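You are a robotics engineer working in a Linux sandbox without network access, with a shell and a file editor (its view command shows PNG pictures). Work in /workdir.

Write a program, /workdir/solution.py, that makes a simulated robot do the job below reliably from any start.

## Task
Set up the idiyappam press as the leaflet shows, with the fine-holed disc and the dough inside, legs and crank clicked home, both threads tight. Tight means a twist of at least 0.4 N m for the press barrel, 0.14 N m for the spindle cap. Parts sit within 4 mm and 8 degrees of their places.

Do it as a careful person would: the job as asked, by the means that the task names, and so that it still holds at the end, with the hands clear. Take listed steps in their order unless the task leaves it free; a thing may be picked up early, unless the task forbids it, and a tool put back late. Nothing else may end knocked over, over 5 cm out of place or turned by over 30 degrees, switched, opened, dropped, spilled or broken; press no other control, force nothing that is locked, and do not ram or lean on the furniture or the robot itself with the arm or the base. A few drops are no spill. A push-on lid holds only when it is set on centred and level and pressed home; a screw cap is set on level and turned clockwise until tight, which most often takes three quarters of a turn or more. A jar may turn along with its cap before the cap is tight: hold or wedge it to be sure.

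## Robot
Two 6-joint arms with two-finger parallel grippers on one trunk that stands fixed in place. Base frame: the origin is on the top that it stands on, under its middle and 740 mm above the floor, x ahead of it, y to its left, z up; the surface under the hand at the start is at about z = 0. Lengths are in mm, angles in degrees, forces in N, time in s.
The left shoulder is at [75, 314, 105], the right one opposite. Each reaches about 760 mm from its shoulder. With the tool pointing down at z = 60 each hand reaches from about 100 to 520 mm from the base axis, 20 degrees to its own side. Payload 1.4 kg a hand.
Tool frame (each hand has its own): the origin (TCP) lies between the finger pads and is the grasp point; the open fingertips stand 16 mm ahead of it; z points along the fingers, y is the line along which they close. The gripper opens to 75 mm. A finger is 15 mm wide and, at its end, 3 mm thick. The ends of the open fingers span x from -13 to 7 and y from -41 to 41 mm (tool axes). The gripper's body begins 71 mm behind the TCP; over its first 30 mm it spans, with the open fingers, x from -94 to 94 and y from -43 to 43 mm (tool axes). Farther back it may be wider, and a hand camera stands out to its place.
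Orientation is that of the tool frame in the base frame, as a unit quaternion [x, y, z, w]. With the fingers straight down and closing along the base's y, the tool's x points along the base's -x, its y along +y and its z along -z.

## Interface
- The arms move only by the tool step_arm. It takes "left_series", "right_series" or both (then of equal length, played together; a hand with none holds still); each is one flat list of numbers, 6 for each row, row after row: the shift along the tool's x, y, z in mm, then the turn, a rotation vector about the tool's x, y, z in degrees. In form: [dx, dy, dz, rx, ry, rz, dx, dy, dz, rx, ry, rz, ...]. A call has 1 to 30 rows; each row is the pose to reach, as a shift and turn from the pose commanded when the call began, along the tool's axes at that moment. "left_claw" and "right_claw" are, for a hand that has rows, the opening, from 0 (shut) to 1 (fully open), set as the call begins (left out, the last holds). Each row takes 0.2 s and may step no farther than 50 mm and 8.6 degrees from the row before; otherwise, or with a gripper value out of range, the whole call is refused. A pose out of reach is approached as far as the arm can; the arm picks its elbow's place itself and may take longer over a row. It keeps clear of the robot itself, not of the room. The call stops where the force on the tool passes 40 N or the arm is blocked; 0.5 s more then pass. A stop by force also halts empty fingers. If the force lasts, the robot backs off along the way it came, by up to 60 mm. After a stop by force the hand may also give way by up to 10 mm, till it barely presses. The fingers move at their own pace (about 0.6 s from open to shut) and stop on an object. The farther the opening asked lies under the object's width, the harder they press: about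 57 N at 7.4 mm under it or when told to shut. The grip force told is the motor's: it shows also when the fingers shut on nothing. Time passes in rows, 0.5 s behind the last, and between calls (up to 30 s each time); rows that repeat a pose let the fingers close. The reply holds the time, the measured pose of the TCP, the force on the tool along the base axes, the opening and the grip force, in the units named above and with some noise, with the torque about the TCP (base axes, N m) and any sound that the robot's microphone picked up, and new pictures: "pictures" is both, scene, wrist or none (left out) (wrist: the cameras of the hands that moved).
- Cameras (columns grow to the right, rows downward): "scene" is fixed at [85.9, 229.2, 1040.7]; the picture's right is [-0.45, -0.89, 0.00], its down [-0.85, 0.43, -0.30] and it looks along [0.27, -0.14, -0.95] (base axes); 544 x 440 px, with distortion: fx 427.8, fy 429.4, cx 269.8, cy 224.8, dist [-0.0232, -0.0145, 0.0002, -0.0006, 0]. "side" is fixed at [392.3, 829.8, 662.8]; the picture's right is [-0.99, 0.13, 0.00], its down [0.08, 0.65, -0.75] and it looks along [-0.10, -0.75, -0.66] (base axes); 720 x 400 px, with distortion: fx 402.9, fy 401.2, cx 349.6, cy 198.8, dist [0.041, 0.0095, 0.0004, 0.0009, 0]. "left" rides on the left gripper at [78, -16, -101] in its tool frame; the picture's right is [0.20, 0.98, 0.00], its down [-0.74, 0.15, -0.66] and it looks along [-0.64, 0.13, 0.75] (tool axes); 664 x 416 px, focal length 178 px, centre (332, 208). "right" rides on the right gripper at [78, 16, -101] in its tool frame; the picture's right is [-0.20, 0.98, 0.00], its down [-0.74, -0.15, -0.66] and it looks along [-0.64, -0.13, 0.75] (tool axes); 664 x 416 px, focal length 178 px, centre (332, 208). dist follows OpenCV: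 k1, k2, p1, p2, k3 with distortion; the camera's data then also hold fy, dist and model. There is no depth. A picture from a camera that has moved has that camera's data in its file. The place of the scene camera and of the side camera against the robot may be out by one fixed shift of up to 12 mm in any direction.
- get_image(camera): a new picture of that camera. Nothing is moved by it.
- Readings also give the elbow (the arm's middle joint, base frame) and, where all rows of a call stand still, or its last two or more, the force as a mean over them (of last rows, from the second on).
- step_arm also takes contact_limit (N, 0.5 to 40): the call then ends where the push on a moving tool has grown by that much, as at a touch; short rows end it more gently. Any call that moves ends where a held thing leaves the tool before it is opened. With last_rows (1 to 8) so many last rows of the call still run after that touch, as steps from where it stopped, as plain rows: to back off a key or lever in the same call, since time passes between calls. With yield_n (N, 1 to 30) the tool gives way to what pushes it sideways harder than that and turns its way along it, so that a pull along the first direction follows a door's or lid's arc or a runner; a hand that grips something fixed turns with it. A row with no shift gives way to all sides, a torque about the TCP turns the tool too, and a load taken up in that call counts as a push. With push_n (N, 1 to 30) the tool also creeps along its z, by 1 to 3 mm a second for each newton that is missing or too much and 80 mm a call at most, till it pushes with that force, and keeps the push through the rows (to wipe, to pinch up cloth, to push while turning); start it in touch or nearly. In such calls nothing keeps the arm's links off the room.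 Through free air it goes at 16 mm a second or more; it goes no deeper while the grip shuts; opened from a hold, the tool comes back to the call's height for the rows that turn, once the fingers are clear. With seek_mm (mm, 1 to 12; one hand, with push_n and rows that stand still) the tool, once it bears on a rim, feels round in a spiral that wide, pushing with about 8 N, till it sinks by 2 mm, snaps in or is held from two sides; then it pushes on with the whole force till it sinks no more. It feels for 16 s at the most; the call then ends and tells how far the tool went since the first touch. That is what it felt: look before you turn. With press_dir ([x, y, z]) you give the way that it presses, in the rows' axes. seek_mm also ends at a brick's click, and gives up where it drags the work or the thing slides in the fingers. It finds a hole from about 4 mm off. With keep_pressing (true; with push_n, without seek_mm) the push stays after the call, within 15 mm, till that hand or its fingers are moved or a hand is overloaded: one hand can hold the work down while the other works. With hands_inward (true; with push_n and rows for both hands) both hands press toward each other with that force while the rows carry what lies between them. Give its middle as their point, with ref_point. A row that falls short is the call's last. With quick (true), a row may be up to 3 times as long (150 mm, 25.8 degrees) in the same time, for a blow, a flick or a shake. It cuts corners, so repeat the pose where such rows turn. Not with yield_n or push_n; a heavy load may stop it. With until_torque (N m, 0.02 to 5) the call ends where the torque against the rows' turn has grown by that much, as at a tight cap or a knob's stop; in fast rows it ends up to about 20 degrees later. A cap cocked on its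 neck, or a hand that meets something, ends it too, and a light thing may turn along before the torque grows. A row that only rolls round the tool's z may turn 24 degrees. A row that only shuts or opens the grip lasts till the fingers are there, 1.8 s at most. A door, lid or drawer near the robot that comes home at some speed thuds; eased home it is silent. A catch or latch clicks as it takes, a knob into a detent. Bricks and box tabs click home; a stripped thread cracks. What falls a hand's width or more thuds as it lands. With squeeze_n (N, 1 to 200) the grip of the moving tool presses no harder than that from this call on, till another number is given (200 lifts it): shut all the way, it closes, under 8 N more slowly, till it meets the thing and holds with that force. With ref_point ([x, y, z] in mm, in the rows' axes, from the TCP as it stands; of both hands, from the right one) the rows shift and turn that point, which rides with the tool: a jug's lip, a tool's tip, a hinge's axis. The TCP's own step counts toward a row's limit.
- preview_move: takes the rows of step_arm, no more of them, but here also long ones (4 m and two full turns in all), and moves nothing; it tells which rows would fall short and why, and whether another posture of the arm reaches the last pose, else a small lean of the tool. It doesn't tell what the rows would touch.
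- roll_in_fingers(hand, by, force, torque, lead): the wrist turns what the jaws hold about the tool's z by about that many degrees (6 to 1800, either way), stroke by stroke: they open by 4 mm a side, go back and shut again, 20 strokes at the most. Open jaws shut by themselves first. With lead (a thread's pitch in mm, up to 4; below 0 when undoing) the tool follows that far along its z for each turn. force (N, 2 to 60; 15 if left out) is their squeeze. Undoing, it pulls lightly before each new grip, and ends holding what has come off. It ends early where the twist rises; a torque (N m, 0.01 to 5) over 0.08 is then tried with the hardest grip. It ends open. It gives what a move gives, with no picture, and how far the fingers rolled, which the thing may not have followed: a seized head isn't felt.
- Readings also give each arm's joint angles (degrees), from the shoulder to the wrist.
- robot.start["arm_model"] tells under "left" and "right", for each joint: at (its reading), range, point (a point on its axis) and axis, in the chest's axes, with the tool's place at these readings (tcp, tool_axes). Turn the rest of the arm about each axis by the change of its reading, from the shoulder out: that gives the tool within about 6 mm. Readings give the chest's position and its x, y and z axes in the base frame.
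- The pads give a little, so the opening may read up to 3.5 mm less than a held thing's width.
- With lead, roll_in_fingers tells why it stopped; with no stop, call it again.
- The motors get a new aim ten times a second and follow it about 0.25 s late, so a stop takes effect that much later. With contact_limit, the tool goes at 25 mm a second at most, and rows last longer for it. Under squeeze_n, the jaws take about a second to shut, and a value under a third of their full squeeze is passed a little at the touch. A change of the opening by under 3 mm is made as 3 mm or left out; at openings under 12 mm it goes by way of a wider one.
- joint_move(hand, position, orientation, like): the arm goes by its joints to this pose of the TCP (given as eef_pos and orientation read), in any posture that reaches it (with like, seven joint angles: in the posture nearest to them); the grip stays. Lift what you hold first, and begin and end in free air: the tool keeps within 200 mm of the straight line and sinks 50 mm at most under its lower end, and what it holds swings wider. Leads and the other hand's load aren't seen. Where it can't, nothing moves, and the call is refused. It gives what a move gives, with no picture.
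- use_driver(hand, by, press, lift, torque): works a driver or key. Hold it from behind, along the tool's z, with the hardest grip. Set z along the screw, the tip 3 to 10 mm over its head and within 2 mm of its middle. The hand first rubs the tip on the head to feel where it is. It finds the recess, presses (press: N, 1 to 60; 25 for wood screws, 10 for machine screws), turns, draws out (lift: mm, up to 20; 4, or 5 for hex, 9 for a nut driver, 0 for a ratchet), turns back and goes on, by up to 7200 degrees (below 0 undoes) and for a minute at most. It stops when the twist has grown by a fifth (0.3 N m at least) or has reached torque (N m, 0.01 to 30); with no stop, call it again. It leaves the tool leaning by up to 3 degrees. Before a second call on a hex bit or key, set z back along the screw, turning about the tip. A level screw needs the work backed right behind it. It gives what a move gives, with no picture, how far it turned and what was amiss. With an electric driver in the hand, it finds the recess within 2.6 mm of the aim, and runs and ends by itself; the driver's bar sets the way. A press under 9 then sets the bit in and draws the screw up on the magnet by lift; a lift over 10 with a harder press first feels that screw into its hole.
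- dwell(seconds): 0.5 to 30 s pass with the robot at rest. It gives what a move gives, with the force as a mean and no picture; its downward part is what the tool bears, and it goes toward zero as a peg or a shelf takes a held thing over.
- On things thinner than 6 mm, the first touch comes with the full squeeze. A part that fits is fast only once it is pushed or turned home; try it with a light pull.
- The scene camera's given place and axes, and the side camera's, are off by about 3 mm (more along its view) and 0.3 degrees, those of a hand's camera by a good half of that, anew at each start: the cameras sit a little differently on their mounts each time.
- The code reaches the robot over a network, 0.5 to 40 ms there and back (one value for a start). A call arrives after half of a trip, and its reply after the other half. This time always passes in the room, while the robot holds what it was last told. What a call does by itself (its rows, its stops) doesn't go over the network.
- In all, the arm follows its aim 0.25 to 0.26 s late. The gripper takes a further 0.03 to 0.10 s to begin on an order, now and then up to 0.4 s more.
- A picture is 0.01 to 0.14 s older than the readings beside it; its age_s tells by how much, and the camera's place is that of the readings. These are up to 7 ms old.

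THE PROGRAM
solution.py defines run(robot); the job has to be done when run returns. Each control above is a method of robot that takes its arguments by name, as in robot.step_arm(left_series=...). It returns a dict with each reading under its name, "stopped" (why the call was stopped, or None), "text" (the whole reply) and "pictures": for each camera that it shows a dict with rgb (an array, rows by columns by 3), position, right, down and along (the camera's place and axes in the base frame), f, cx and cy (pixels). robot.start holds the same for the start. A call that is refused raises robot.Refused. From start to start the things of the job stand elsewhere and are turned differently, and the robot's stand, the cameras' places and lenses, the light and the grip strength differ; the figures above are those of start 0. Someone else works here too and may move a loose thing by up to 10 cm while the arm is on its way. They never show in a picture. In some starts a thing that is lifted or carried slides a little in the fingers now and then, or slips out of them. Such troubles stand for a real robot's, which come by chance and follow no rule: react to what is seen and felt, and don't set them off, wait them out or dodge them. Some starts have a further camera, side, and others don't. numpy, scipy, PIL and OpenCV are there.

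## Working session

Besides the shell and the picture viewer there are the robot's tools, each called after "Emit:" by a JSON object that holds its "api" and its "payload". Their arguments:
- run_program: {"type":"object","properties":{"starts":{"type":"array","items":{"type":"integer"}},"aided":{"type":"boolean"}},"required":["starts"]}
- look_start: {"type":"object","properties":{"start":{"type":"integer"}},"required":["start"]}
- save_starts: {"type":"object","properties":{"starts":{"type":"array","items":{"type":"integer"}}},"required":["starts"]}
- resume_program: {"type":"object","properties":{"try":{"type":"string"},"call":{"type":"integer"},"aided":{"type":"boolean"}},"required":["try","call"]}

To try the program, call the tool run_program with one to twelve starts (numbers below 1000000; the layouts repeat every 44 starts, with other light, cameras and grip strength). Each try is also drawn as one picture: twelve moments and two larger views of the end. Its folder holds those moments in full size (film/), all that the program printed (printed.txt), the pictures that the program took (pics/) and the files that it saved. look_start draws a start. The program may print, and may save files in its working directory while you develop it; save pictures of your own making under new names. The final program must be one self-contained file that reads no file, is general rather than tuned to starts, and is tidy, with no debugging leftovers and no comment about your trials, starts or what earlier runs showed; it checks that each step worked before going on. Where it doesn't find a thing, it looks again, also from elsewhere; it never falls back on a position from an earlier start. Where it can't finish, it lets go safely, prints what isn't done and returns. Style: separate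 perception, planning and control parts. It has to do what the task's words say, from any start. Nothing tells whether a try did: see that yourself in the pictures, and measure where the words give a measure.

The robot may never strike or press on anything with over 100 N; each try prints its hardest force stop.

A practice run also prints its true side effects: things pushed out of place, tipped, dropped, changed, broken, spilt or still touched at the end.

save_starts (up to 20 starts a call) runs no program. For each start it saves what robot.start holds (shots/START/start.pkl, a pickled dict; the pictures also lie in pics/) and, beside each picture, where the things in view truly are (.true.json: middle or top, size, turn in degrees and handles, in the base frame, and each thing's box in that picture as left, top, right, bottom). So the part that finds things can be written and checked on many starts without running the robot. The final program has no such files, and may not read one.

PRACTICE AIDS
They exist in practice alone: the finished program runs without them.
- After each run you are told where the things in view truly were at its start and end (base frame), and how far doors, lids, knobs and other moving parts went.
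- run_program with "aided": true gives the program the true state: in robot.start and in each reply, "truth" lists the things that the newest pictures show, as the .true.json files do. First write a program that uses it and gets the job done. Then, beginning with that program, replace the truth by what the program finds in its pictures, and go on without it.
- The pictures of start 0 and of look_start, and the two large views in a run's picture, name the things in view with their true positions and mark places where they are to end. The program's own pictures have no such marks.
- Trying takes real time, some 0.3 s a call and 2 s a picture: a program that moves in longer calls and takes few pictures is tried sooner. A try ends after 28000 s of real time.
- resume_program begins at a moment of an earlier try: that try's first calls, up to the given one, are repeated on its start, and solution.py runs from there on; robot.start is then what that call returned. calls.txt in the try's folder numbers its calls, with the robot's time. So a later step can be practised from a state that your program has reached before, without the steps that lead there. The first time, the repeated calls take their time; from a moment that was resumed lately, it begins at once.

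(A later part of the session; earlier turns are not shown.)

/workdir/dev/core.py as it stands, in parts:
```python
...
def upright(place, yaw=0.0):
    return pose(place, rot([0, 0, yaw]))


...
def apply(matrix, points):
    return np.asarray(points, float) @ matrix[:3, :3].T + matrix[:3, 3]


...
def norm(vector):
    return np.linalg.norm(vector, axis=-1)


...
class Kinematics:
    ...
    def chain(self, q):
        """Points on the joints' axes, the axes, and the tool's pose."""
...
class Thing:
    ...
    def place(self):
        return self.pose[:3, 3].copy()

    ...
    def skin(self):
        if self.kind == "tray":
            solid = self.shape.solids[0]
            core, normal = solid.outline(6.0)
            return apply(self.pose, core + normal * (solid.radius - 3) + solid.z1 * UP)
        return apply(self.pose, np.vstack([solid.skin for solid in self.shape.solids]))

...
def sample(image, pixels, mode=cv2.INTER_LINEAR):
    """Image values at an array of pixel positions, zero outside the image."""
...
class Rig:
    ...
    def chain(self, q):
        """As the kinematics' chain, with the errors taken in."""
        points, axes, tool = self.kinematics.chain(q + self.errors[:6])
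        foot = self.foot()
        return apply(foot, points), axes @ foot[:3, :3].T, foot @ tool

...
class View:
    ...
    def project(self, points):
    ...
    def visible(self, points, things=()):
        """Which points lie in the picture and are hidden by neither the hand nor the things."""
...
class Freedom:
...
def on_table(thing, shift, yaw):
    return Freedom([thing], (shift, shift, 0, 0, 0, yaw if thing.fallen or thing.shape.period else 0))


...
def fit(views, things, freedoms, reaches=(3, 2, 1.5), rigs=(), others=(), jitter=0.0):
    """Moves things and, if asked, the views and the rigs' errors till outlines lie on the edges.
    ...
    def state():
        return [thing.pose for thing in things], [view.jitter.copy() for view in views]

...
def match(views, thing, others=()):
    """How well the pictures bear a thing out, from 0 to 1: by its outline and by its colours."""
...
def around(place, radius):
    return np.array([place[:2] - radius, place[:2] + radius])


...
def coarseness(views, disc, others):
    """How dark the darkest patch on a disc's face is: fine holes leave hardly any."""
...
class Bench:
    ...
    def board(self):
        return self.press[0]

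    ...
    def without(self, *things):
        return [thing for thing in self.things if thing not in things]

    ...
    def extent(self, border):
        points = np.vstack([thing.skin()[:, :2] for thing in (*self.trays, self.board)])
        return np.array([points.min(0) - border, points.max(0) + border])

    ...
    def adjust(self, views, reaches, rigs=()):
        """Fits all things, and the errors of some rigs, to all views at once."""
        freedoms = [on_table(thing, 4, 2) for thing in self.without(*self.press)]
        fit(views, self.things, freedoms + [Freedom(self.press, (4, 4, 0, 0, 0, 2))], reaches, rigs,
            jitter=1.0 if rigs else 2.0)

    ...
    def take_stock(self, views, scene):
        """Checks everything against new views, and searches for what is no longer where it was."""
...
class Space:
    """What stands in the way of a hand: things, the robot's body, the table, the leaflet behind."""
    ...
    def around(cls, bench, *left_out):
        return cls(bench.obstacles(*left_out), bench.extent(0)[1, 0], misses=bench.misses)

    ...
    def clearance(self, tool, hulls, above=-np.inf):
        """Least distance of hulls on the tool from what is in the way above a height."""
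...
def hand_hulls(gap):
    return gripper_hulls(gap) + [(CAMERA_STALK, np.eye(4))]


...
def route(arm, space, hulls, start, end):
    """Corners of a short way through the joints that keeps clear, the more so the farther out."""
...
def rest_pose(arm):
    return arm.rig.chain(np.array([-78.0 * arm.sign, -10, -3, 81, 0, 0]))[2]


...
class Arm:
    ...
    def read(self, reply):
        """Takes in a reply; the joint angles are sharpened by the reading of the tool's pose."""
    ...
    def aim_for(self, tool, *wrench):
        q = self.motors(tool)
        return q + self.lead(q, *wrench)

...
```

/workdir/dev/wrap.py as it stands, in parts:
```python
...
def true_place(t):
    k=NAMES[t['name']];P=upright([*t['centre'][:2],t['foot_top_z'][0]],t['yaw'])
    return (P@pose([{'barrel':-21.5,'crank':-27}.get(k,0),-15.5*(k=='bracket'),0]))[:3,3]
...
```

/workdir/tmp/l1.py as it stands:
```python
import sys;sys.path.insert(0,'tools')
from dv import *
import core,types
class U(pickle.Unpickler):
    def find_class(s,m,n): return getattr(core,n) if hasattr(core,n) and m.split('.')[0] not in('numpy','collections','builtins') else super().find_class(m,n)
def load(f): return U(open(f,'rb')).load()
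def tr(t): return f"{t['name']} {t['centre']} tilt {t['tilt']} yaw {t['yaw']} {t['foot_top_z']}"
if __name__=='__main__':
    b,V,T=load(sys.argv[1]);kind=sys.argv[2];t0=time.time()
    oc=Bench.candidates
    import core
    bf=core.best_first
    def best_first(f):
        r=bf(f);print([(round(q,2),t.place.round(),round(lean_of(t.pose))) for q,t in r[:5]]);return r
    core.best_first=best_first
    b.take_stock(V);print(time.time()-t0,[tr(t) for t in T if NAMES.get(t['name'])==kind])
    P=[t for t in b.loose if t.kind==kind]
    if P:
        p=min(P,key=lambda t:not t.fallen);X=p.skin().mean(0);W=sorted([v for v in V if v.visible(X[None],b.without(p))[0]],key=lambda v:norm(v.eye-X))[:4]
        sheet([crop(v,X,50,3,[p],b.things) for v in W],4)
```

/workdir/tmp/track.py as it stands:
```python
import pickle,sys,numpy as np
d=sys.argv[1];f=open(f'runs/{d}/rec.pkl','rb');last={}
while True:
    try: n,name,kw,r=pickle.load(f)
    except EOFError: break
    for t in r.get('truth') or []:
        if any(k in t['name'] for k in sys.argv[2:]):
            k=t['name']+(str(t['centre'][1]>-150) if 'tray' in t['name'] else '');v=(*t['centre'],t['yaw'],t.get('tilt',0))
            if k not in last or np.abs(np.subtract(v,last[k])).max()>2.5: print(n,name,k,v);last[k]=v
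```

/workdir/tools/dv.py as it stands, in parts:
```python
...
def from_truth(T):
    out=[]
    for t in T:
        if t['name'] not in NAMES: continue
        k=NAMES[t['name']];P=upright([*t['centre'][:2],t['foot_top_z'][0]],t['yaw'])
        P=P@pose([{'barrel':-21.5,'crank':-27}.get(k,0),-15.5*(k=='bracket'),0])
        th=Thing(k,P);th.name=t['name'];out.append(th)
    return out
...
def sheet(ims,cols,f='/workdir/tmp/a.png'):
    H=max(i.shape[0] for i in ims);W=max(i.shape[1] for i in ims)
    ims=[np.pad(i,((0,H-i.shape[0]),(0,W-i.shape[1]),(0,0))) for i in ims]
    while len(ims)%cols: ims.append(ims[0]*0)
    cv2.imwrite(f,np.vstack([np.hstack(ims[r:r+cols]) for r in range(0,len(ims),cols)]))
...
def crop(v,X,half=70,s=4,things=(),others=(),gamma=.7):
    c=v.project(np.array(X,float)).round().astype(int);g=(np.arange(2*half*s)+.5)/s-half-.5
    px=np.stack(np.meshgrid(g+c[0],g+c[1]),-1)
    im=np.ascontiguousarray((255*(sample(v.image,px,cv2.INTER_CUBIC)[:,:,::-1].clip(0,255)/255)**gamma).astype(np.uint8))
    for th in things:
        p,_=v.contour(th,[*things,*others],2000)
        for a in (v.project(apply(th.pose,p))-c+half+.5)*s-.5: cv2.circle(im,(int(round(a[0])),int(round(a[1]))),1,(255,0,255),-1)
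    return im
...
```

```bash
cd /workdir && export OMP_NUM_THREADS=1 && cat > tmp/jb.py <<'EOF'
import sys;sys.path.insert(0,'/workdir/tools')
from dv import *
import core
class U(pickle.Unpickler):
    def find_class(s,mod,name):
        return getattr(core,name) if hasattr(core,name) and not mod.startswith(('numpy','collections','builtins')) else super().find_class(mod,name)
def load(f): return U(open(f,'rb')).load()
def calls(d):
    f=open(f'/workdir/runs/{d}/rec.pkl','rb');R={}
    while True:
        try: n,name,kw,r=pickle.load(f)
        except EOFError: return R
        R[n]=(name,kw,r)
def can(r,h):
    sg=1 if h=='right' else -1
    return (np.array(r[h+'_joint angles'])[[0,1,3,4,5,6]]-(0,0,90,0,90,0))*(sg,1,1,1,sg,sg)
EOF
cat > tmp/r11.py <<'EOF'
from jb import *
d='032_start187';R=calls(d)
for n in range(854,859): print(n,len(R[n][1].get('left_series',[]))//6,can(R[n][2],'left'),R[n][2]['left_eef_pos'],R[n][2]['left_contact_force'])
n,j,_=load(f'runs/{d}/step12.pkl');b=j.bench;arm=j.arms[0]
b.loose[0].pose=upright((161,84,0))
sp=Space.around(b);hulls=hand_hulls(40)
start=can(R[856][2],'left');end=arm.aim_for(rest_pose(arm))
c=route(arm,sp,hulls,start,end);print(np.array(c))
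for a,e in zip([start,*c],c):
    for s in np.linspace(0,1,9):
        q=a+(e-a)*s;P,_,T=arm.rig.chain(q);print(q.round(0),T[:3,3].round(0),round(sp.clearance(T,hulls)),'elbow',P[2].round(0),'wrist',P[3].round(0))
EOF
cd tmp && python - <<'EOF'
import os;os.chdir('/workdir');import sys;sys.path.insert(0,'tmp');exec(open('tmp/r11.py').read())
EOF
```

```text
854 5 [-85.4  31.   10.4  71.4 -26.3  49.3] [184.8, 36.9, 33.3] [0.1, 1.2, -0.9]
855 5 [-85.3  27.8   6.1  79.8 -26.3  49.4] [185.4, 39.3, 72.6] [1.0, -0.4, -2.2]
856 5 [-85.1  25.8   0.2  87.2 -26.4  49.5] [186.8, 36.9, 109.2] [-1.8, 2.8, -2.2]
857 30 [ 70.9 -35.9  -7.8  85.9   1.9   5.3] [110.3, 440.5, 337.8] [-1.5, 0.3, 2.5]
858 9 [ 78.  -10.6  -3.3  81.    0.1   0.2] [111.5, 542.1, 243.4] [-0.4, 1.3, 1.7]
[[ 82.53 -39.72  -8.86  85.76   4.52   2.54]
 [ 78.2  -10.24  -2.99  80.75   0.03  -0.03]]
[-85.  26.   0.  87. -26.  50.] [198.  42. 115.] 27 elbow [ 76. 168. 345.] wrist [ 96. -77. 288.]
[-64.  18.  -1.  87. -23.  44.] [269. 104. 148.] -3 elbow [108. 212. 359.] wrist [217. -15. 344.]
[-43.   9.  -2.  87. -19.  38.] [312. 185. 179.] -12 elbow [111. 259. 368.] wrist [293.  86. 395.]
[-22.   1.  -3.  87. -15.  32.] [323. 272. 210.] 13 elbow [ 89. 293. 371.] wrist [314. 199. 439.]
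[ -1.  -7.  -4.  86. -11.  26.] [302. 352. 240.] 100 elbow [ 54. 304. 369.] wrist [283. 297. 475.]
[ 20. -15.  -5.  86.  -7.  20.] [256. 413. 270.] 100 elbow [ 20. 288. 361.] wrist [216. 358. 503.]
[ 41. -23.  -7.  86.  -3.  14.] [196. 447. 297.] 100 elbow [  1. 249. 349.] wrist [140. 370. 522.]
[ 62. -32.  -8.  86.   1.   8.] [136. 453. 323.] 100 elbow [  9. 201. 332.] wrist [ 81. 338. 531.]
[ 83. -40.  -9.  86.   5.   3.] [ 88. 434. 347.] 100 elbow [ 45. 157. 311.] wrist [ 58. 278. 532.]
[ 83. -40.  -9.  86.   5.   3.] [ 88. 434. 347.] 100 elbow [ 45. 157. 311.] wrist [ 58. 278. 532.]
[ 82. -36.  -8.  85.   4.   2.] [ 91. 451. 337.] 100 elbow [ 46. 170. 321.] wrist [ 63. 307. 532.]
[ 81. -32.  -7.  85.   3.   2.] [ 94. 467. 326.] 100 elbow [ 47. 185. 331.] wrist [ 67. 337. 531.]
[ 81. -29.  -7.  84.   3.   2.] [ 97. 483. 313.] 100 elbow [ 48. 199. 339.] wrist [ 73. 366. 527.]
[ 80. -25.  -6.  83.   2.   1.] [100. 497. 300.] 100 elbow [ 49. 214. 347.] wrist [ 78. 395. 521.]
[ 80. -21.  -5.  83.   2.   1.] [103. 511. 286.] 100 elbow [ 51. 230. 353.] wrist [ 85. 423. 513.]
[ 79. -18.  -4.  82.   1.   1.] [106. 523. 270.] 100 elbow [ 53. 246. 359.] wrist [ 91. 450. 503.]
[ 79. -14.  -4.  81.   1.   0.] [110. 534. 254.] 100 elbow [ 56. 262. 363.] wrist [ 98. 476. 491.]
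[ 78. -10.  -3.  81.   0.  -0.] [113. 543. 237.] 100 elbow [ 59. 278. 367.] wrist [105. 500. 477.]
```

```bash
cd /workdir && export OMP_NUM_THREADS=1 && cat > tmp/r12.py <<'EOF'
import sys;sys.path.insert(0,'tmp')
from jb import *
for d in('032_start184','032_start103','032_start142'):
    R=calls(d);L=[t for n in R for t in R[n][2].get('truth') or [] if 'leaflet' in t['name']];print(L[-1])
ims=[]
for d in('032_start184','032_start103'):
    b,V,T,S=load(sorted(glob.glob(f'runs/{d}/stock*.pkl'))[-1])
    leg=[t for t in b.loose if t.kind=='leg'][0];print(leg.pose,b.extent(0))
    V=sorted(V,key=lambda v:norm(v.eye-leg.place)+1e3*(not v.visible(leg.place[None],b.without(leg))[0]))
    ims+=[crop(v,leg.skin().mean(0),70,3,[leg]) for v in V[:2]]+[crop(S,leg.place,70,3,[leg])]
sheet(ims,3)
EOF
python tmp/r12.py
```

```text
{'name': 'press leaflet', 'centre': [619.0, 77.0, 133.0], 'size': [420.0, 193.0, 265.0], 'yaw': -90.0, 'tilt': 0, 'foot_top_z': [0.0, 265.0]}
{'name': 'press leaflet', 'centre': [615.0, 170.0, 133.0], 'size': [420.0, 193.0, 265.0], 'yaw': -90.0, 'tilt': 0, 'foot_top_z': [0.0, 265.0]}
{'name': 'press leaflet', 'centre': [603.0, -166.0, 133.0], 'size': [420.0, 193.0, 265.0], 'yaw': -91.0, 'tilt': 0, 'foot_top_z': [0.0, 265.0]}
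[[  0.99  -0.13  -0.   412.97]
 [  0.13   0.99  -0.   347.59]
 [  0.     0.     1.     6.94]
 [  0.     0.     0.     1.  ]] [[ 181.04 -361.77]
 [ 497.75  503.18]]
[[  1.    -0.    -0.   437.27]
 [  0.     1.     0.   476.29]
 [  0.    -0.     1.     7.  ]
 [  0.     0.     0.     1.  ]] [[ 182.15 -281.76]
 [ 498.07  629.31]]
```

View /workdir/tmp/a.png

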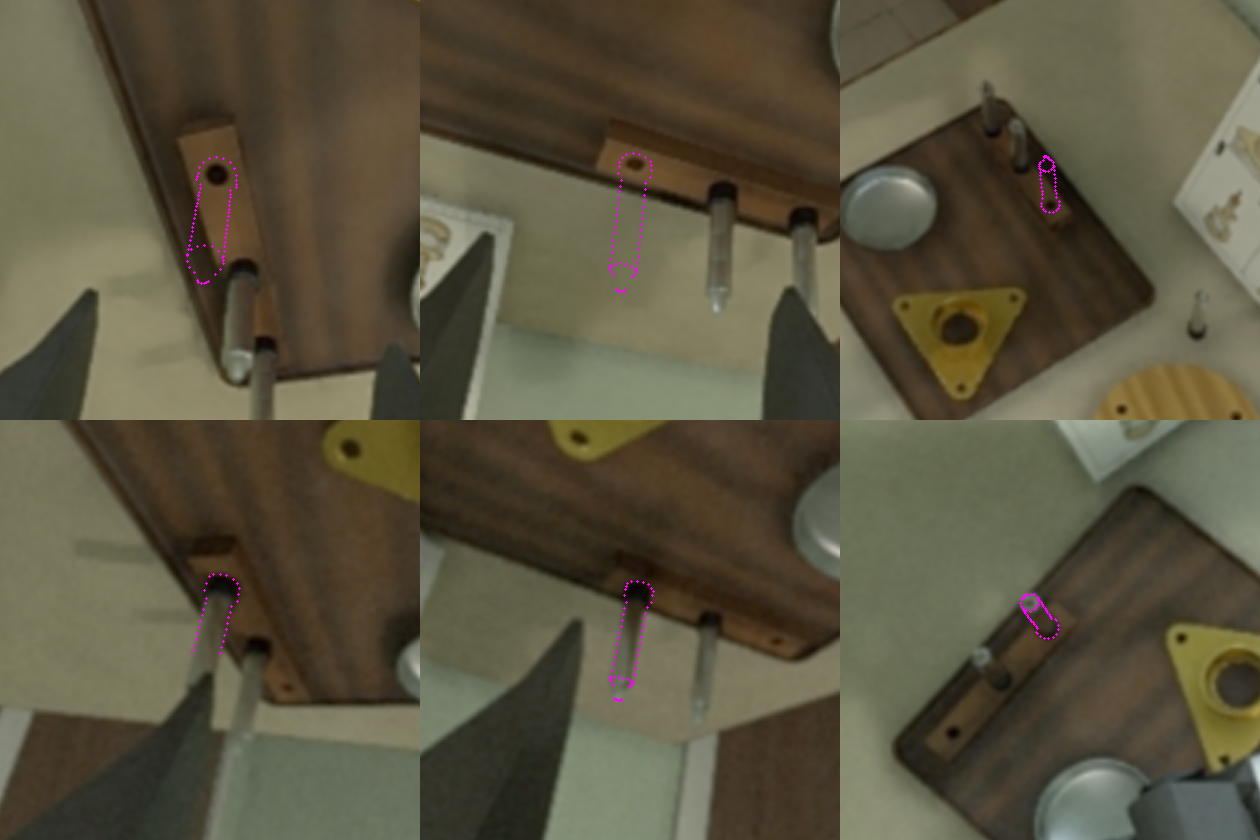

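```bash
cd /workdir && export OMP_NUM_THREADS=1 && sed -i "s/sorted(glob.glob(f'runs\/{d}\/stock\*.pkl'))\[-1\]/max(glob.glob(f'runs\/{d}\/stock*.pkl'),key=lambda f:int(f.split('stock')[1][:-4]))/" tmp/r12.py && python tmp/r12.py | tail -8
```

```text
 [ -1.     0.    -0.03   9.9 ]
 [  0.     0.     0.     1.  ]] [[ 180.93 -361.48]
 [ 497.45  503.17]]
[[  0.    -0.99  -0.13 515.34]
 [ -0.03  -0.13   0.99 189.11]
 [ -1.    -0.    -0.03   9.9 ]
 [  0.     0.     0.     1.  ]] [[ 182.15 -281.47]
 [ 498.03  629.89]]
```

View /workdir/tmp/a.png

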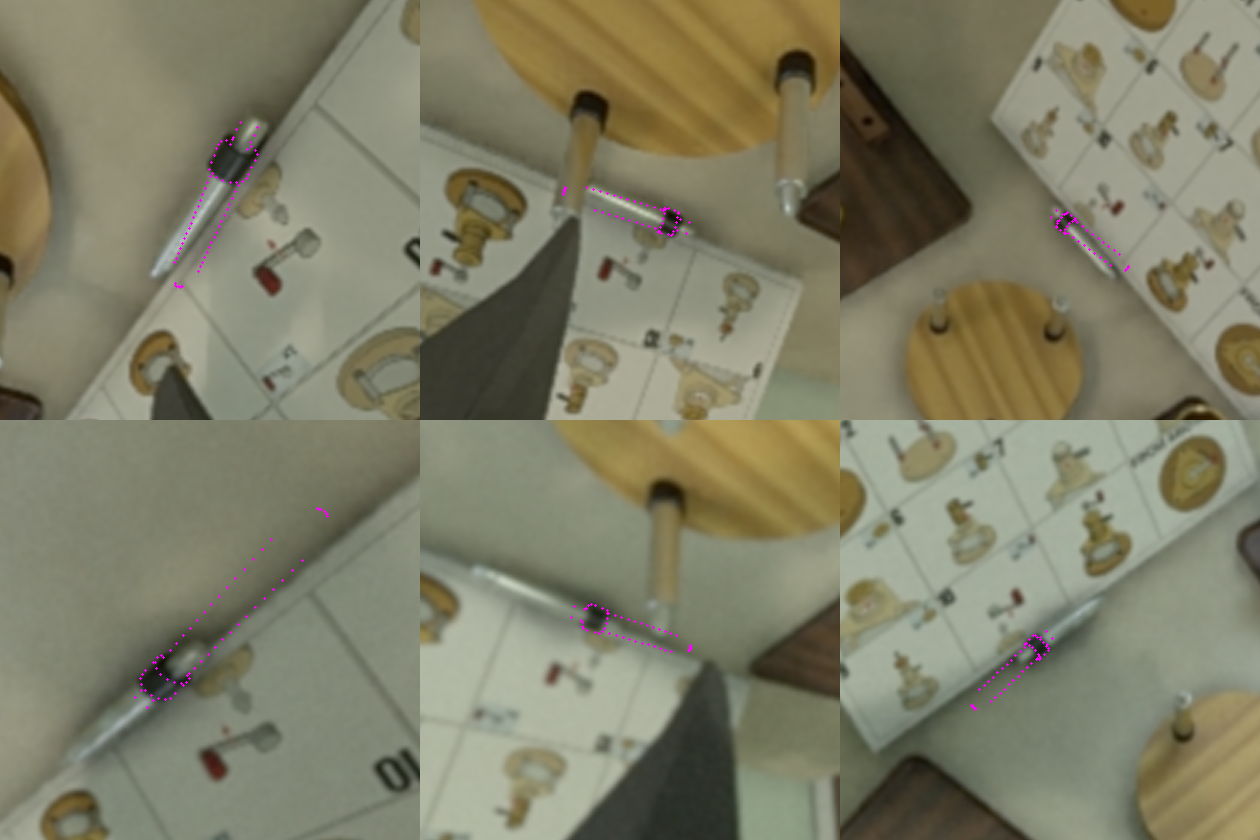

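```bash
cd /workdir && export OMP_NUM_THREADS=1 && awk '($1>=277 && $1<=292)||($1>=324 && $1<=339)' runs/032_start142/out.txt | grep -v "travel.*gap 7[45]" | cut -c1-190; python tmp/track.py 032_start142 fine-holed tray| tail -14
```

```text
 277  stock cpu 108.17 missing {}
 277  NEW board@[ 321.2 -135.8   -0. ] err[-1.8  9.2 -0. ] yaw0.4 tilt 0.0/0
 277  NEW disc@[ 297.2 -281.3    4. ] err[-1.8  8.7  0. ] yaw0.0 tilt 0.0/180
 277  TIPPED fine-holed disc [299.0, -290.0, 6.0] 180 [4.0, 8.0]
 277  === STEP 5 disc clock 495.5 cpu 108.17
 278  travel right [ 297.2 -281.3   55.5] -10 16 gap 61.7
 279  sight_part 0.85 disc@[ 297.3 -281.3    4. ] err[-1.7  8.7 -0. ] yaw-0.0 tilt 0.0/180 trim [ 0.9  2.5 -0.8 -1.1  1.1  0.8]
 280  approach z 32.49 miss [ 0.1 -2.   0.4] [ 0.2 -0.  -0.1] F [ 0.4 -1.2  2.2] gap 61.7
 281  approach z 20.49 miss [-0.7  0.1  0.5] [ 0.4 -0.  -0.2] F [0.3 0.1 1.5] gap 61.7
 282  sight_part 0.84 disc@[ 297.4 -281.2    3.9] err[-1.6  8.8 -0.1] yaw0.0 tilt 0.0/180 trim [ 1.1  3.7 -1.8 -1.7  0.5  0.3]
 283  approach z 15.41 miss [ 0.2  0.7 -0. ] [ 0.4 -0.1 -0.2] F [-0.2  0.2  1.3] gap 61.7
 284  approach z 10.41 miss [-0.4  0.1  1.9] [ 0.3  0.1 -0.3] F [2.  1.6 5.1] gap 61.7
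 285  approach z 10.41 miss [ 0.3 -0.5  1.8] [ 0.3  0.3 -0.4] F [-3.5  2.1  1.8] gap 61.7
 286  approach z 10.41 miss [-1.   0.1  2. ] [ 0.3 -0.1 -0.2] F [ 2.2 -0.3  0.5] gap 61.7
 287  approach z 10.41 miss [0.7 0.1 1.9] [ 0.3 -0.2 -0.2] F [-4.4 -1.9  2.4] gap 61.7
 288  fingers 0 -> 49.6
 289  !!! SETBACK the fingers do not hold the disc
 290  press 0.0 hd -8.28 lag -0.17 miss [-0.1 -0.7 -0.1] z 55.39 F [ 1.   0.  -0.6] M -0.01 gap 0.0
 291  fingers 15.0 -> 15.0
 324  stock cpu 260.75 missing {}
 324  NEW board@[ 321.2 -135.7   -0. ] err[-1.8  9.3 -0. ] yaw0.3 tilt 0.0/0
 324  NEW barrel@[ 418.4 -315.7    4. ] err[-1.8  8.9  0. ] yaw2.8 tilt 0.0/0
 324  NEW dough@[ 339.4 -303.9    4. ] err[-1.6  9.1  0. ] yaw-0.0 tilt 0.0/0
 324  NEW disc@[ 243.4 -306.1   14. ] err[-1.6  8.9 -0. ] yaw-0.0 tilt 0.0/0
 324  TIPPED fine-holed disc [292.0, -297.0, 6.0] 180 [4.0, 8.0]
 324  === STEP 5 disc clock 594.4 cpu 260.75
 325  travel right [ 290.6 -288.4   55.4] -12 4 gap 62.0
 326  sight_part 0.85 disc@[ 290.8 -288.5    3.9] err[-1.2  8.5 -0.1] yaw0.0 tilt 0.0/180 trim [ 0.9  2.  -1.  -1.3  0.6  0.2]
 327  approach z 32.43 miss [-0.  -0.6 -2.1] [ 0.3  0.4 -0.4] F [-0.1 -0.6  2.2] gap 62.0
 328  approach z 20.43 miss [-0.9 -0.2 -2.1] [ 0.3  0.1 -0.5] F [ 1.1 -0.1  1.7] gap 62.0
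 329  sight_part 0.79 disc@[ 290.9 -288.4    3.8] err[-1.1  8.6 -0.2] yaw0.0 tilt 0.0/180 trim [ 0.8  2.8 -1.3 -1.9  0.9  0.4]
 330  approach z 15.34 miss [-0.3 -0.2 -1.5] [ 0.3  0.  -0.5] F [ 0.5 -0.1  1.2] gap 62.0
 331  approach z 10.34 miss [ 0.4 -0.2  0.4] [ 0.2 -0.  -0.4] F [ 1.3 -1.2  2.3] gap 62.0
 332  fingers 0 -> 50.3
 334  travel right [ 322.  -135.4  138. ] 34 4 gap 0.0
 334  !!! SETBACK the fingers do not hold the disc
 335  press 0.0 hd 33.22 lag -0.18 miss [ 0.7 -1.7  0.4] z 144.15 F [-1.7  0.1 -2.4] M -0.04 gap 0.0
 336  fingers 15.0 -> 15.0
 338  travel right [ 114.5 -545.5  233.1] -81 23 gap 15.0
 338  LOOK AGAIN 8
1 joint_move fine-holed disc (244.0, -385.0, 16.0, -97.0, 0)
1 joint_move dark trayTrue (330.0, 165.0, 10.0, -92.0, 0)
1 joint_move dark trayFalse (331.0, -417.0, 7.0, -97.0, 0)
246 step_arm fine-holed disc (241.0, -384.0, 56.0, -97.0, 1)
247 step_arm fine-holed disc (319.0, -300.0, 136.0, -73.0, 6)
248 step_arm fine-holed disc (299.0, -290.0, 6.0, -160.0, 180)
289 step_arm fine-holed disc (292.0, -297.0, 6.0, -164.0, 180)
289 step_arm dark trayFalse (326.0, -422.0, 7.0, -96.0, 0)
332 step_arm dark trayFalse (325.0, -425.0, 7.0, -96.0, 0)
333 step_arm fine-holed disc (294.0, -300.0, 36.0, -162.0, 178)
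333 step_arm dark trayFalse (325.0, -427.0, 22.0, -96.0, 6)
334 step_arm fine-holed disc (303.0, -300.0, 6.0, -169.0, 180)
334 step_arm dark trayFalse (330.0, -422.0, 7.0, -99.0, 0)
```

```bash
cd /workdir && export OMP_NUM_THREADS=1 && cat tmp/l4.py; ls runs/032_start176/stock*; cat > tmp/r13.py <<'EOF'
import sys;sys.path.insert(0,'tmp')
from jb import *
b,V,T,S=load(sys.argv[1]);k=sys.argv[2]
t=[x for x in T if k in x['name']];print(t)
off=b.board.place-true_place([x for x in T if 'board' in x['name']][0])
th=Thing('disc',upright(np.array([315,-72,4.])+off*(1,1,0)))
fit(V,b.things,[],(6,4),jitter=2.)
print([ (x.kind,x.place) for x in b.loose+b.spares if x.kind=='disc'])
fit(V,[th],[on_table(th,4,0)],(3,2),others=b.things);print(th.place,match(V,th,b.things),coarseness(V,th,b.things),[round(match([v],th,b.things),2) for v in V])
V=sorted(V,key=lambda v:norm(v.eye-th.place)**2/v.eye[2])
sheet([crop(v,th.place,50,4,[th],b.things) for v in V[:6]],3)
EOF
python tmp/r13.py $(ls runs/032_start176/stock3[0-9][0-9].pkl | head -1) fine
```

```text
import sys;sys.path.insert(0,'tmp')
from l1 import *
import core,os
num=lambda x:int(x.split('/')[-1].split('_')[0])
def stock(f):
    d=os.path.dirname(f);L=load(f)
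    if len(L)==4: return L
    b,V,T=L;P=[x for x in sorted(glob.glob(d+'/pics/*_scene.png'),key=num) if num(x)>0]
    N=sorted(int(x.split('stock')[1][:-4]) for x in glob.glob(d+'/stock*'));k=N.index(int(f.split('stock')[1][:-4]))
    rig=load(d+'/step0.pkl')[1].body.scene_rig;first=1 if d.endswith('52') else 0
    def view(p):
        pic=json.load(open(p[:-3]+'json'));pic['rgb']=cv2.imread(p)[:,:,::-1];return View(pic,rig)
    b.first_scene=view(P[first]);return b,V,T,view(P[min(first+1+k,len(P)-1)])
if __name__=='__main__':
  ims=[]
  for f in sys.argv[1:]:
    b,V,T,S=stock(f);t0=time.time();old=set(b.things);bf=best_first;log=[]
    def show(x):
        r=bf(x);log.append([f'{t.kind} {q:.2f}@{t.place.round()}/{lean_of(t.pose):.0f}' for q,t in r[:4]]);return r
    core.best_first=show;b.take_stock(V,S);core.best_first=bf
    print(f[5:],round(time.time()-t0),'missing',{k:b.missing(k) for k in KIT if b.missing(k)})
    for l in log: print('    ',*l)
    for p in set(b.things)-old:
        X=p.skin().mean(0);c=[t for t in T if NAMES.get(t['name'])==p.kind]
        print('  NEW',p.kind,X.round(),round(lean_of(p.pose)),tr(min(c,key=lambda t:norm(t['centre']-X))) if c else None)
        W=sorted([v for v in V if v.visible(X[None],b.without(p))[0]],key=lambda v:norm(v.eye-X))[:2];ims+=[crop(v,X,55,2,[p],b.things) for v in W]
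  if ims: sheet(ims,6)
runs/032_start176/stock228.pkl
runs/032_start176/stock274.pkl
runs/032_start176/stock324.pkl
runs/032_start176/stock348.pkl
runs/032_start176/stock376.pkl
runs/032_start176/stock409.pkl
runs/032_start176/stock446.pkl
[{'name': 'fine-holed disc', 'centre': [315.0, -72.0, 6.0], 'size': [47.0, 47.0, 4.0], 'yaw': -48.0, 'tilt': 0, 'foot_top_z': [4.0, 8.0]}]
[('disc', array([308.47, -84.03,  10.39])), ('disc', array([ 242.37, -259.37,   14.  ])), ('disc', array([270.  , -96.71,  15.79]))]
[315.06 -84.54   4.  ] 0.7700447074435703 1.0 [0.45, 0.0, 0.0, 0.48, 0.48, 0.0, 0.47, 0.48, 0.56, 0.59, 0.0, 0.42, 0.46, 0.49, 0.0, 0.0]
```

View /workdir/tmp/a.png

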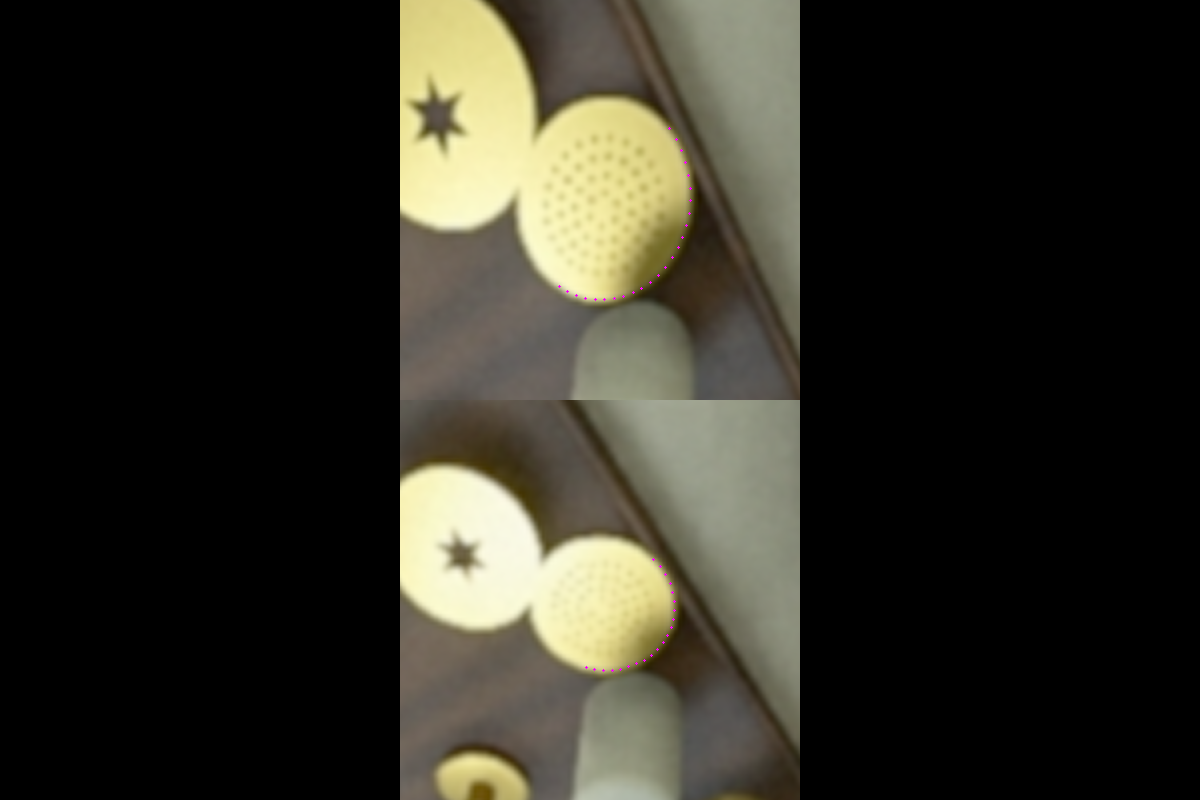

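```bash
cd /workdir && export OMP_NUM_THREADS=1 && grep -E "NEW|missing" runs/032_start176/out.txt | cut -c1-140 | head -20; cat > tmp/r14.py <<'EOF'
import sys;sys.path.insert(0,'tmp')
from jb import *
for f in sys.argv[1:]:
    b,V,T,S=load(f);t0=time.time();b.take_stock(V,S)
    print(time.time()-t0,[(x.place,x in b.loose,round(coarseness(V,x,b.things),2)) for x in b.things if x.kind=='disc'])
EOF
python tmp/r14.py runs/032_start176/stock324.pkl runs/032_start176/stock348.pkl
```

```text
 228  stock cpu 91.16 missing {}
 228  NEW board@[359.5  60.8  -0. ] err[ -0.5 -13.2  -0. ] yaw0.2 tilt 0.0/0
 228  NEW disc@[ 277.2 -187.4   10.8] err[ -0.8 -12.4   6.8] yaw0.0 tilt 17.4/17
 274  stock cpu 111.32 missing {}
 274  NEW board@[359.6  60.8  -0. ] err[ -0.4 -13.2  -0. ] yaw0.2 tilt 0.0/0
 274  NEW disc@[308.7 -84.   10.1] err[ -0.3 -13.    7.1] yaw0.0 tilt 15.5/15
 274  NEW disc@[270.  -96.7  15.8] err[-39.  -25.7  12.8] yaw0.0 tilt 12.6/15
 324  stock cpu 131.57 missing {}
 324  NEW board@[359.6  60.8  -0. ] err[ -0.4 -13.2  -0. ] yaw0.1 tilt 0.0/0
 324  NEW disc@[314.7 -85.    4. ] err[ -0.3 -13.    0. ] yaw0.0 tilt 0.0/0
 348  stock cpu 140.99 missing {}
 348  NEW board@[359.5  60.9  -0. ] err[ -0.5 -13.1  -0. ] yaw0.2 tilt 0.0/0
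 376  stock cpu 151.51 missing {}
 376  NEW board@[359.5  60.8  -0. ] err[ -0.5 -13.2  -0. ] yaw0.2 tilt 0.0/0
 409  stock cpu 163.9 missing {}
 409  NEW board@[359.4  60.8  -0. ] err[ -0.6 -13.2  -0. ] yaw0.2 tilt 0.0/0
 446  stock cpu 178.27 missing {}
 446  NEW board@[359.6  60.8  -0. ] err[ -0.4 -13.2  -0. ] yaw0.1 tilt 0.0/0
13.604421854019165 [(array([ 242.18, -260.72,   14.  ]), False, np.float32(0.47)), (array([268.8 , -98.04,  15.79]), False, np.float32(0.74)), (array([314.74, -85.  ,   4.  ]), False, np.float32(0.49))]
4.560705184936523 [(array([ 242.2 , -260.65,   14.  ]), False, np.float32(0.4)), (array([268.95, -97.92,  15.79]), False, np.float32(0.75)), (array([314.73, -84.98,   4.  ]), False, np.float32(0.38))]
```

```bash
cd /workdir && export OMP_NUM_THREADS=1 && cat > tmp/r15.py <<'EOF'
import sys;sys.path.insert(0,'tmp')
from jb import *
import random,os
def per_view(views, disc, others,n=4):
    spots = np.mgrid[-26:26, -26:26, 4:5].reshape(3, -1).T
    face, points = norm(spots[:, :2]) < 17, apply(disc.pose, spots)
    depths = []
    for view in sorted(views, key=lambda view: norm(view.eye - disc.place) ** 2 / view.eye[2]):
        if len(depths) < n and view.visible(points[face], set(others) - {disc}).all():
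            light = sample(view.image, view.project(points))[:, :2].mean(1).reshape(52,52)
            fine = cv2.GaussianBlur(light, (0, 0), 1.0)
            a=fine.ravel()[face];closed=cv2.morphologyEx(fine,cv2.MORPH_CLOSE,cv2.getStructuringElement(cv2.MORPH_ELLIPSE,(17,17))).ravel()[face]
            depths.append((1 - a.min() / np.median(a),1-(a/closed).min()))
    return np.array(depths).reshape(-1,2)
F=sorted(glob.glob('runs/03[02]_*/stock*.pkl'));random.seed(1);random.shuffle(F);seen={}
res={}
for f in ['runs/032_start176/stock348.pkl','runs/032_start176/stock376.pkl']+F:
    d=os.path.dirname(f);seen[d]=seen.get(d,0)+1
    if seen[d]>2: continue
    b,V,T,S=load(f);fit(V,b.things,[],(6,4),jitter=2.);b.adjust(V,(3,2))
    for x in b.loose+b.spares:
        if x.kind=='disc' and match(V,x,b.things)>.5:
            c=[t for t in T if 'disc' in t['name']];t=min(c,key=lambda t:norm(true_place(t)-x.place)) if c else None
            name=t['name'] if t and norm(true_place(t)-x.place)<25 else ('fine?' if x in b.loose else 'coarse?')
            p=per_view(V,x,b.things)
            if len(p): res.setdefault(name[:4],[]).append((p[:3,0].mean(),p[:3,0].min(),np.median(p[:3,0]),p[:3,1].mean(),p[:3,1].min(),np.median(p[:3,1])))
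for k,v in res.items():
    v=np.array(v);print(k,len(v),'min',v.min(0),'max',v.max(0))
EOF
python tmp/r15.py
```

```text
slot 27 min [0.26 0.11 0.25 0.26 0.12 0.26] max [0.59 0.54 0.59 0.59 0.56 0.59]
fine 15 min [0.06 0.03 0.04 0.04 0.03 0.03] max [0.32 0.21 0.22 0.11 0.09 0.12]
coar 19 min [0.24 0.14 0.24 0.25 0.14 0.26] max [0.78 0.77 0.78 0.79 0.77 0.78]
star 16 min [0.58 0.45 0.54 0.58 0.45 0.53] max [0.78 0.72 0.8  0.77 0.72 0.8 ]
```

```bash
cd /workdir && export OMP_NUM_THREADS=1 && cat > tmp/r16.py <<'EOF'
import sys;sys.path.insert(0,'tmp')
from jb import *
import os
out=[]
for d in sorted(os.listdir('runs')):
    if d[:3] not in('025','030','032') or not os.path.exists(f'runs/{d}/rec.pkl'): continue
    R=calls(d);state={};worst=(999,)
    for n,(name,kw,r) in R.items():
        for t in r.get('truth') or []:
            if t['name'] in('press barrel','spindle cap','press crank','three-cornered bracket') and t['foot_top_z'][0]>85 and name=='get_image': state[t['name']]=t
        if name!='step_arm' or not state: continue
        pts=np.vstack([th.skin() for th in from_truth(list(state.values()))]) if n%5==0 or worst==(999,) else pts
        for h in('left','right'):
            if h+'_series' not in kw: continue
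            P=KIN[h].chain(can(r,h))[0];a,b=P[2],P[3];s=((pts-a)@(b-a)/norm(b-a)**2).clip(0,1)
            worst=min(worst,(round(norm(pts-a-s[:,None]*(b-a)).min()),n,h))
    out.append((worst,d))
print(sorted(out)[:8])
EOF
python tmp/r16.py
```

```text
[((110, 530, 'left'), '032_start187'), ((120, 444, 'left'), '025_start15'), ((121, 438, 'left'), '025_start46'), ((122, 533, 'left'), '032_start178'), ((137, 414, 'left'), '025_start44'), ((140, 517, 'left'), '025_start45'), ((144, 537, 'left'), '030_start52'), ((147, 578, 'right'), '030_start97')]
```

```bash
cd /workdir; ls; wc -l src/*; cat tools/build.py; cat tools/ed.py
```

```text
dev
pics
runs
shots
solution.py
src
start0
tmp
tools
    16 src/s00_head.py
   150 src/s10_geom.py
   312 src/s20_models.py
   328 src/s30_vision.py
   159 src/s40_search.py
   281 src/s50_bench.py
   301 src/s60_plan.py
   238 src/s70_control.py
   330 src/s80_job.py
  2115 total
import glob,sys
src='\n\n'.join(open(f).read() for f in sorted(glob.glob('/workdir/src/s*.py')))
open('/workdir/dev/core.py','w').write(src)
if len(sys.argv)>1:
    extra='' if sys.argv[1]=='final' else ''.join('\n\n'+open(f).read() for f in sys.argv[1:])
    open('/workdir/solution.py','w').write(src+extra)
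def sub(f,a,b,n=1):
    f='/workdir/'+f
    s=open(f).read();assert s.count(a)>=1,(f,a);open(f,'w').write(s.replace(a,b) if n==0 else s.replace(a,b,n))
def cut(f,a,b,new):
    """replace from the start of a to the start of b (b None: to the end)"""
    f='/workdir/'+f
    s=open(f).read();i=s.index(a);j=len(s) if b is None else s.index(b,i+1);open(f,'w').write(s[:i]+new+s[j:])
```

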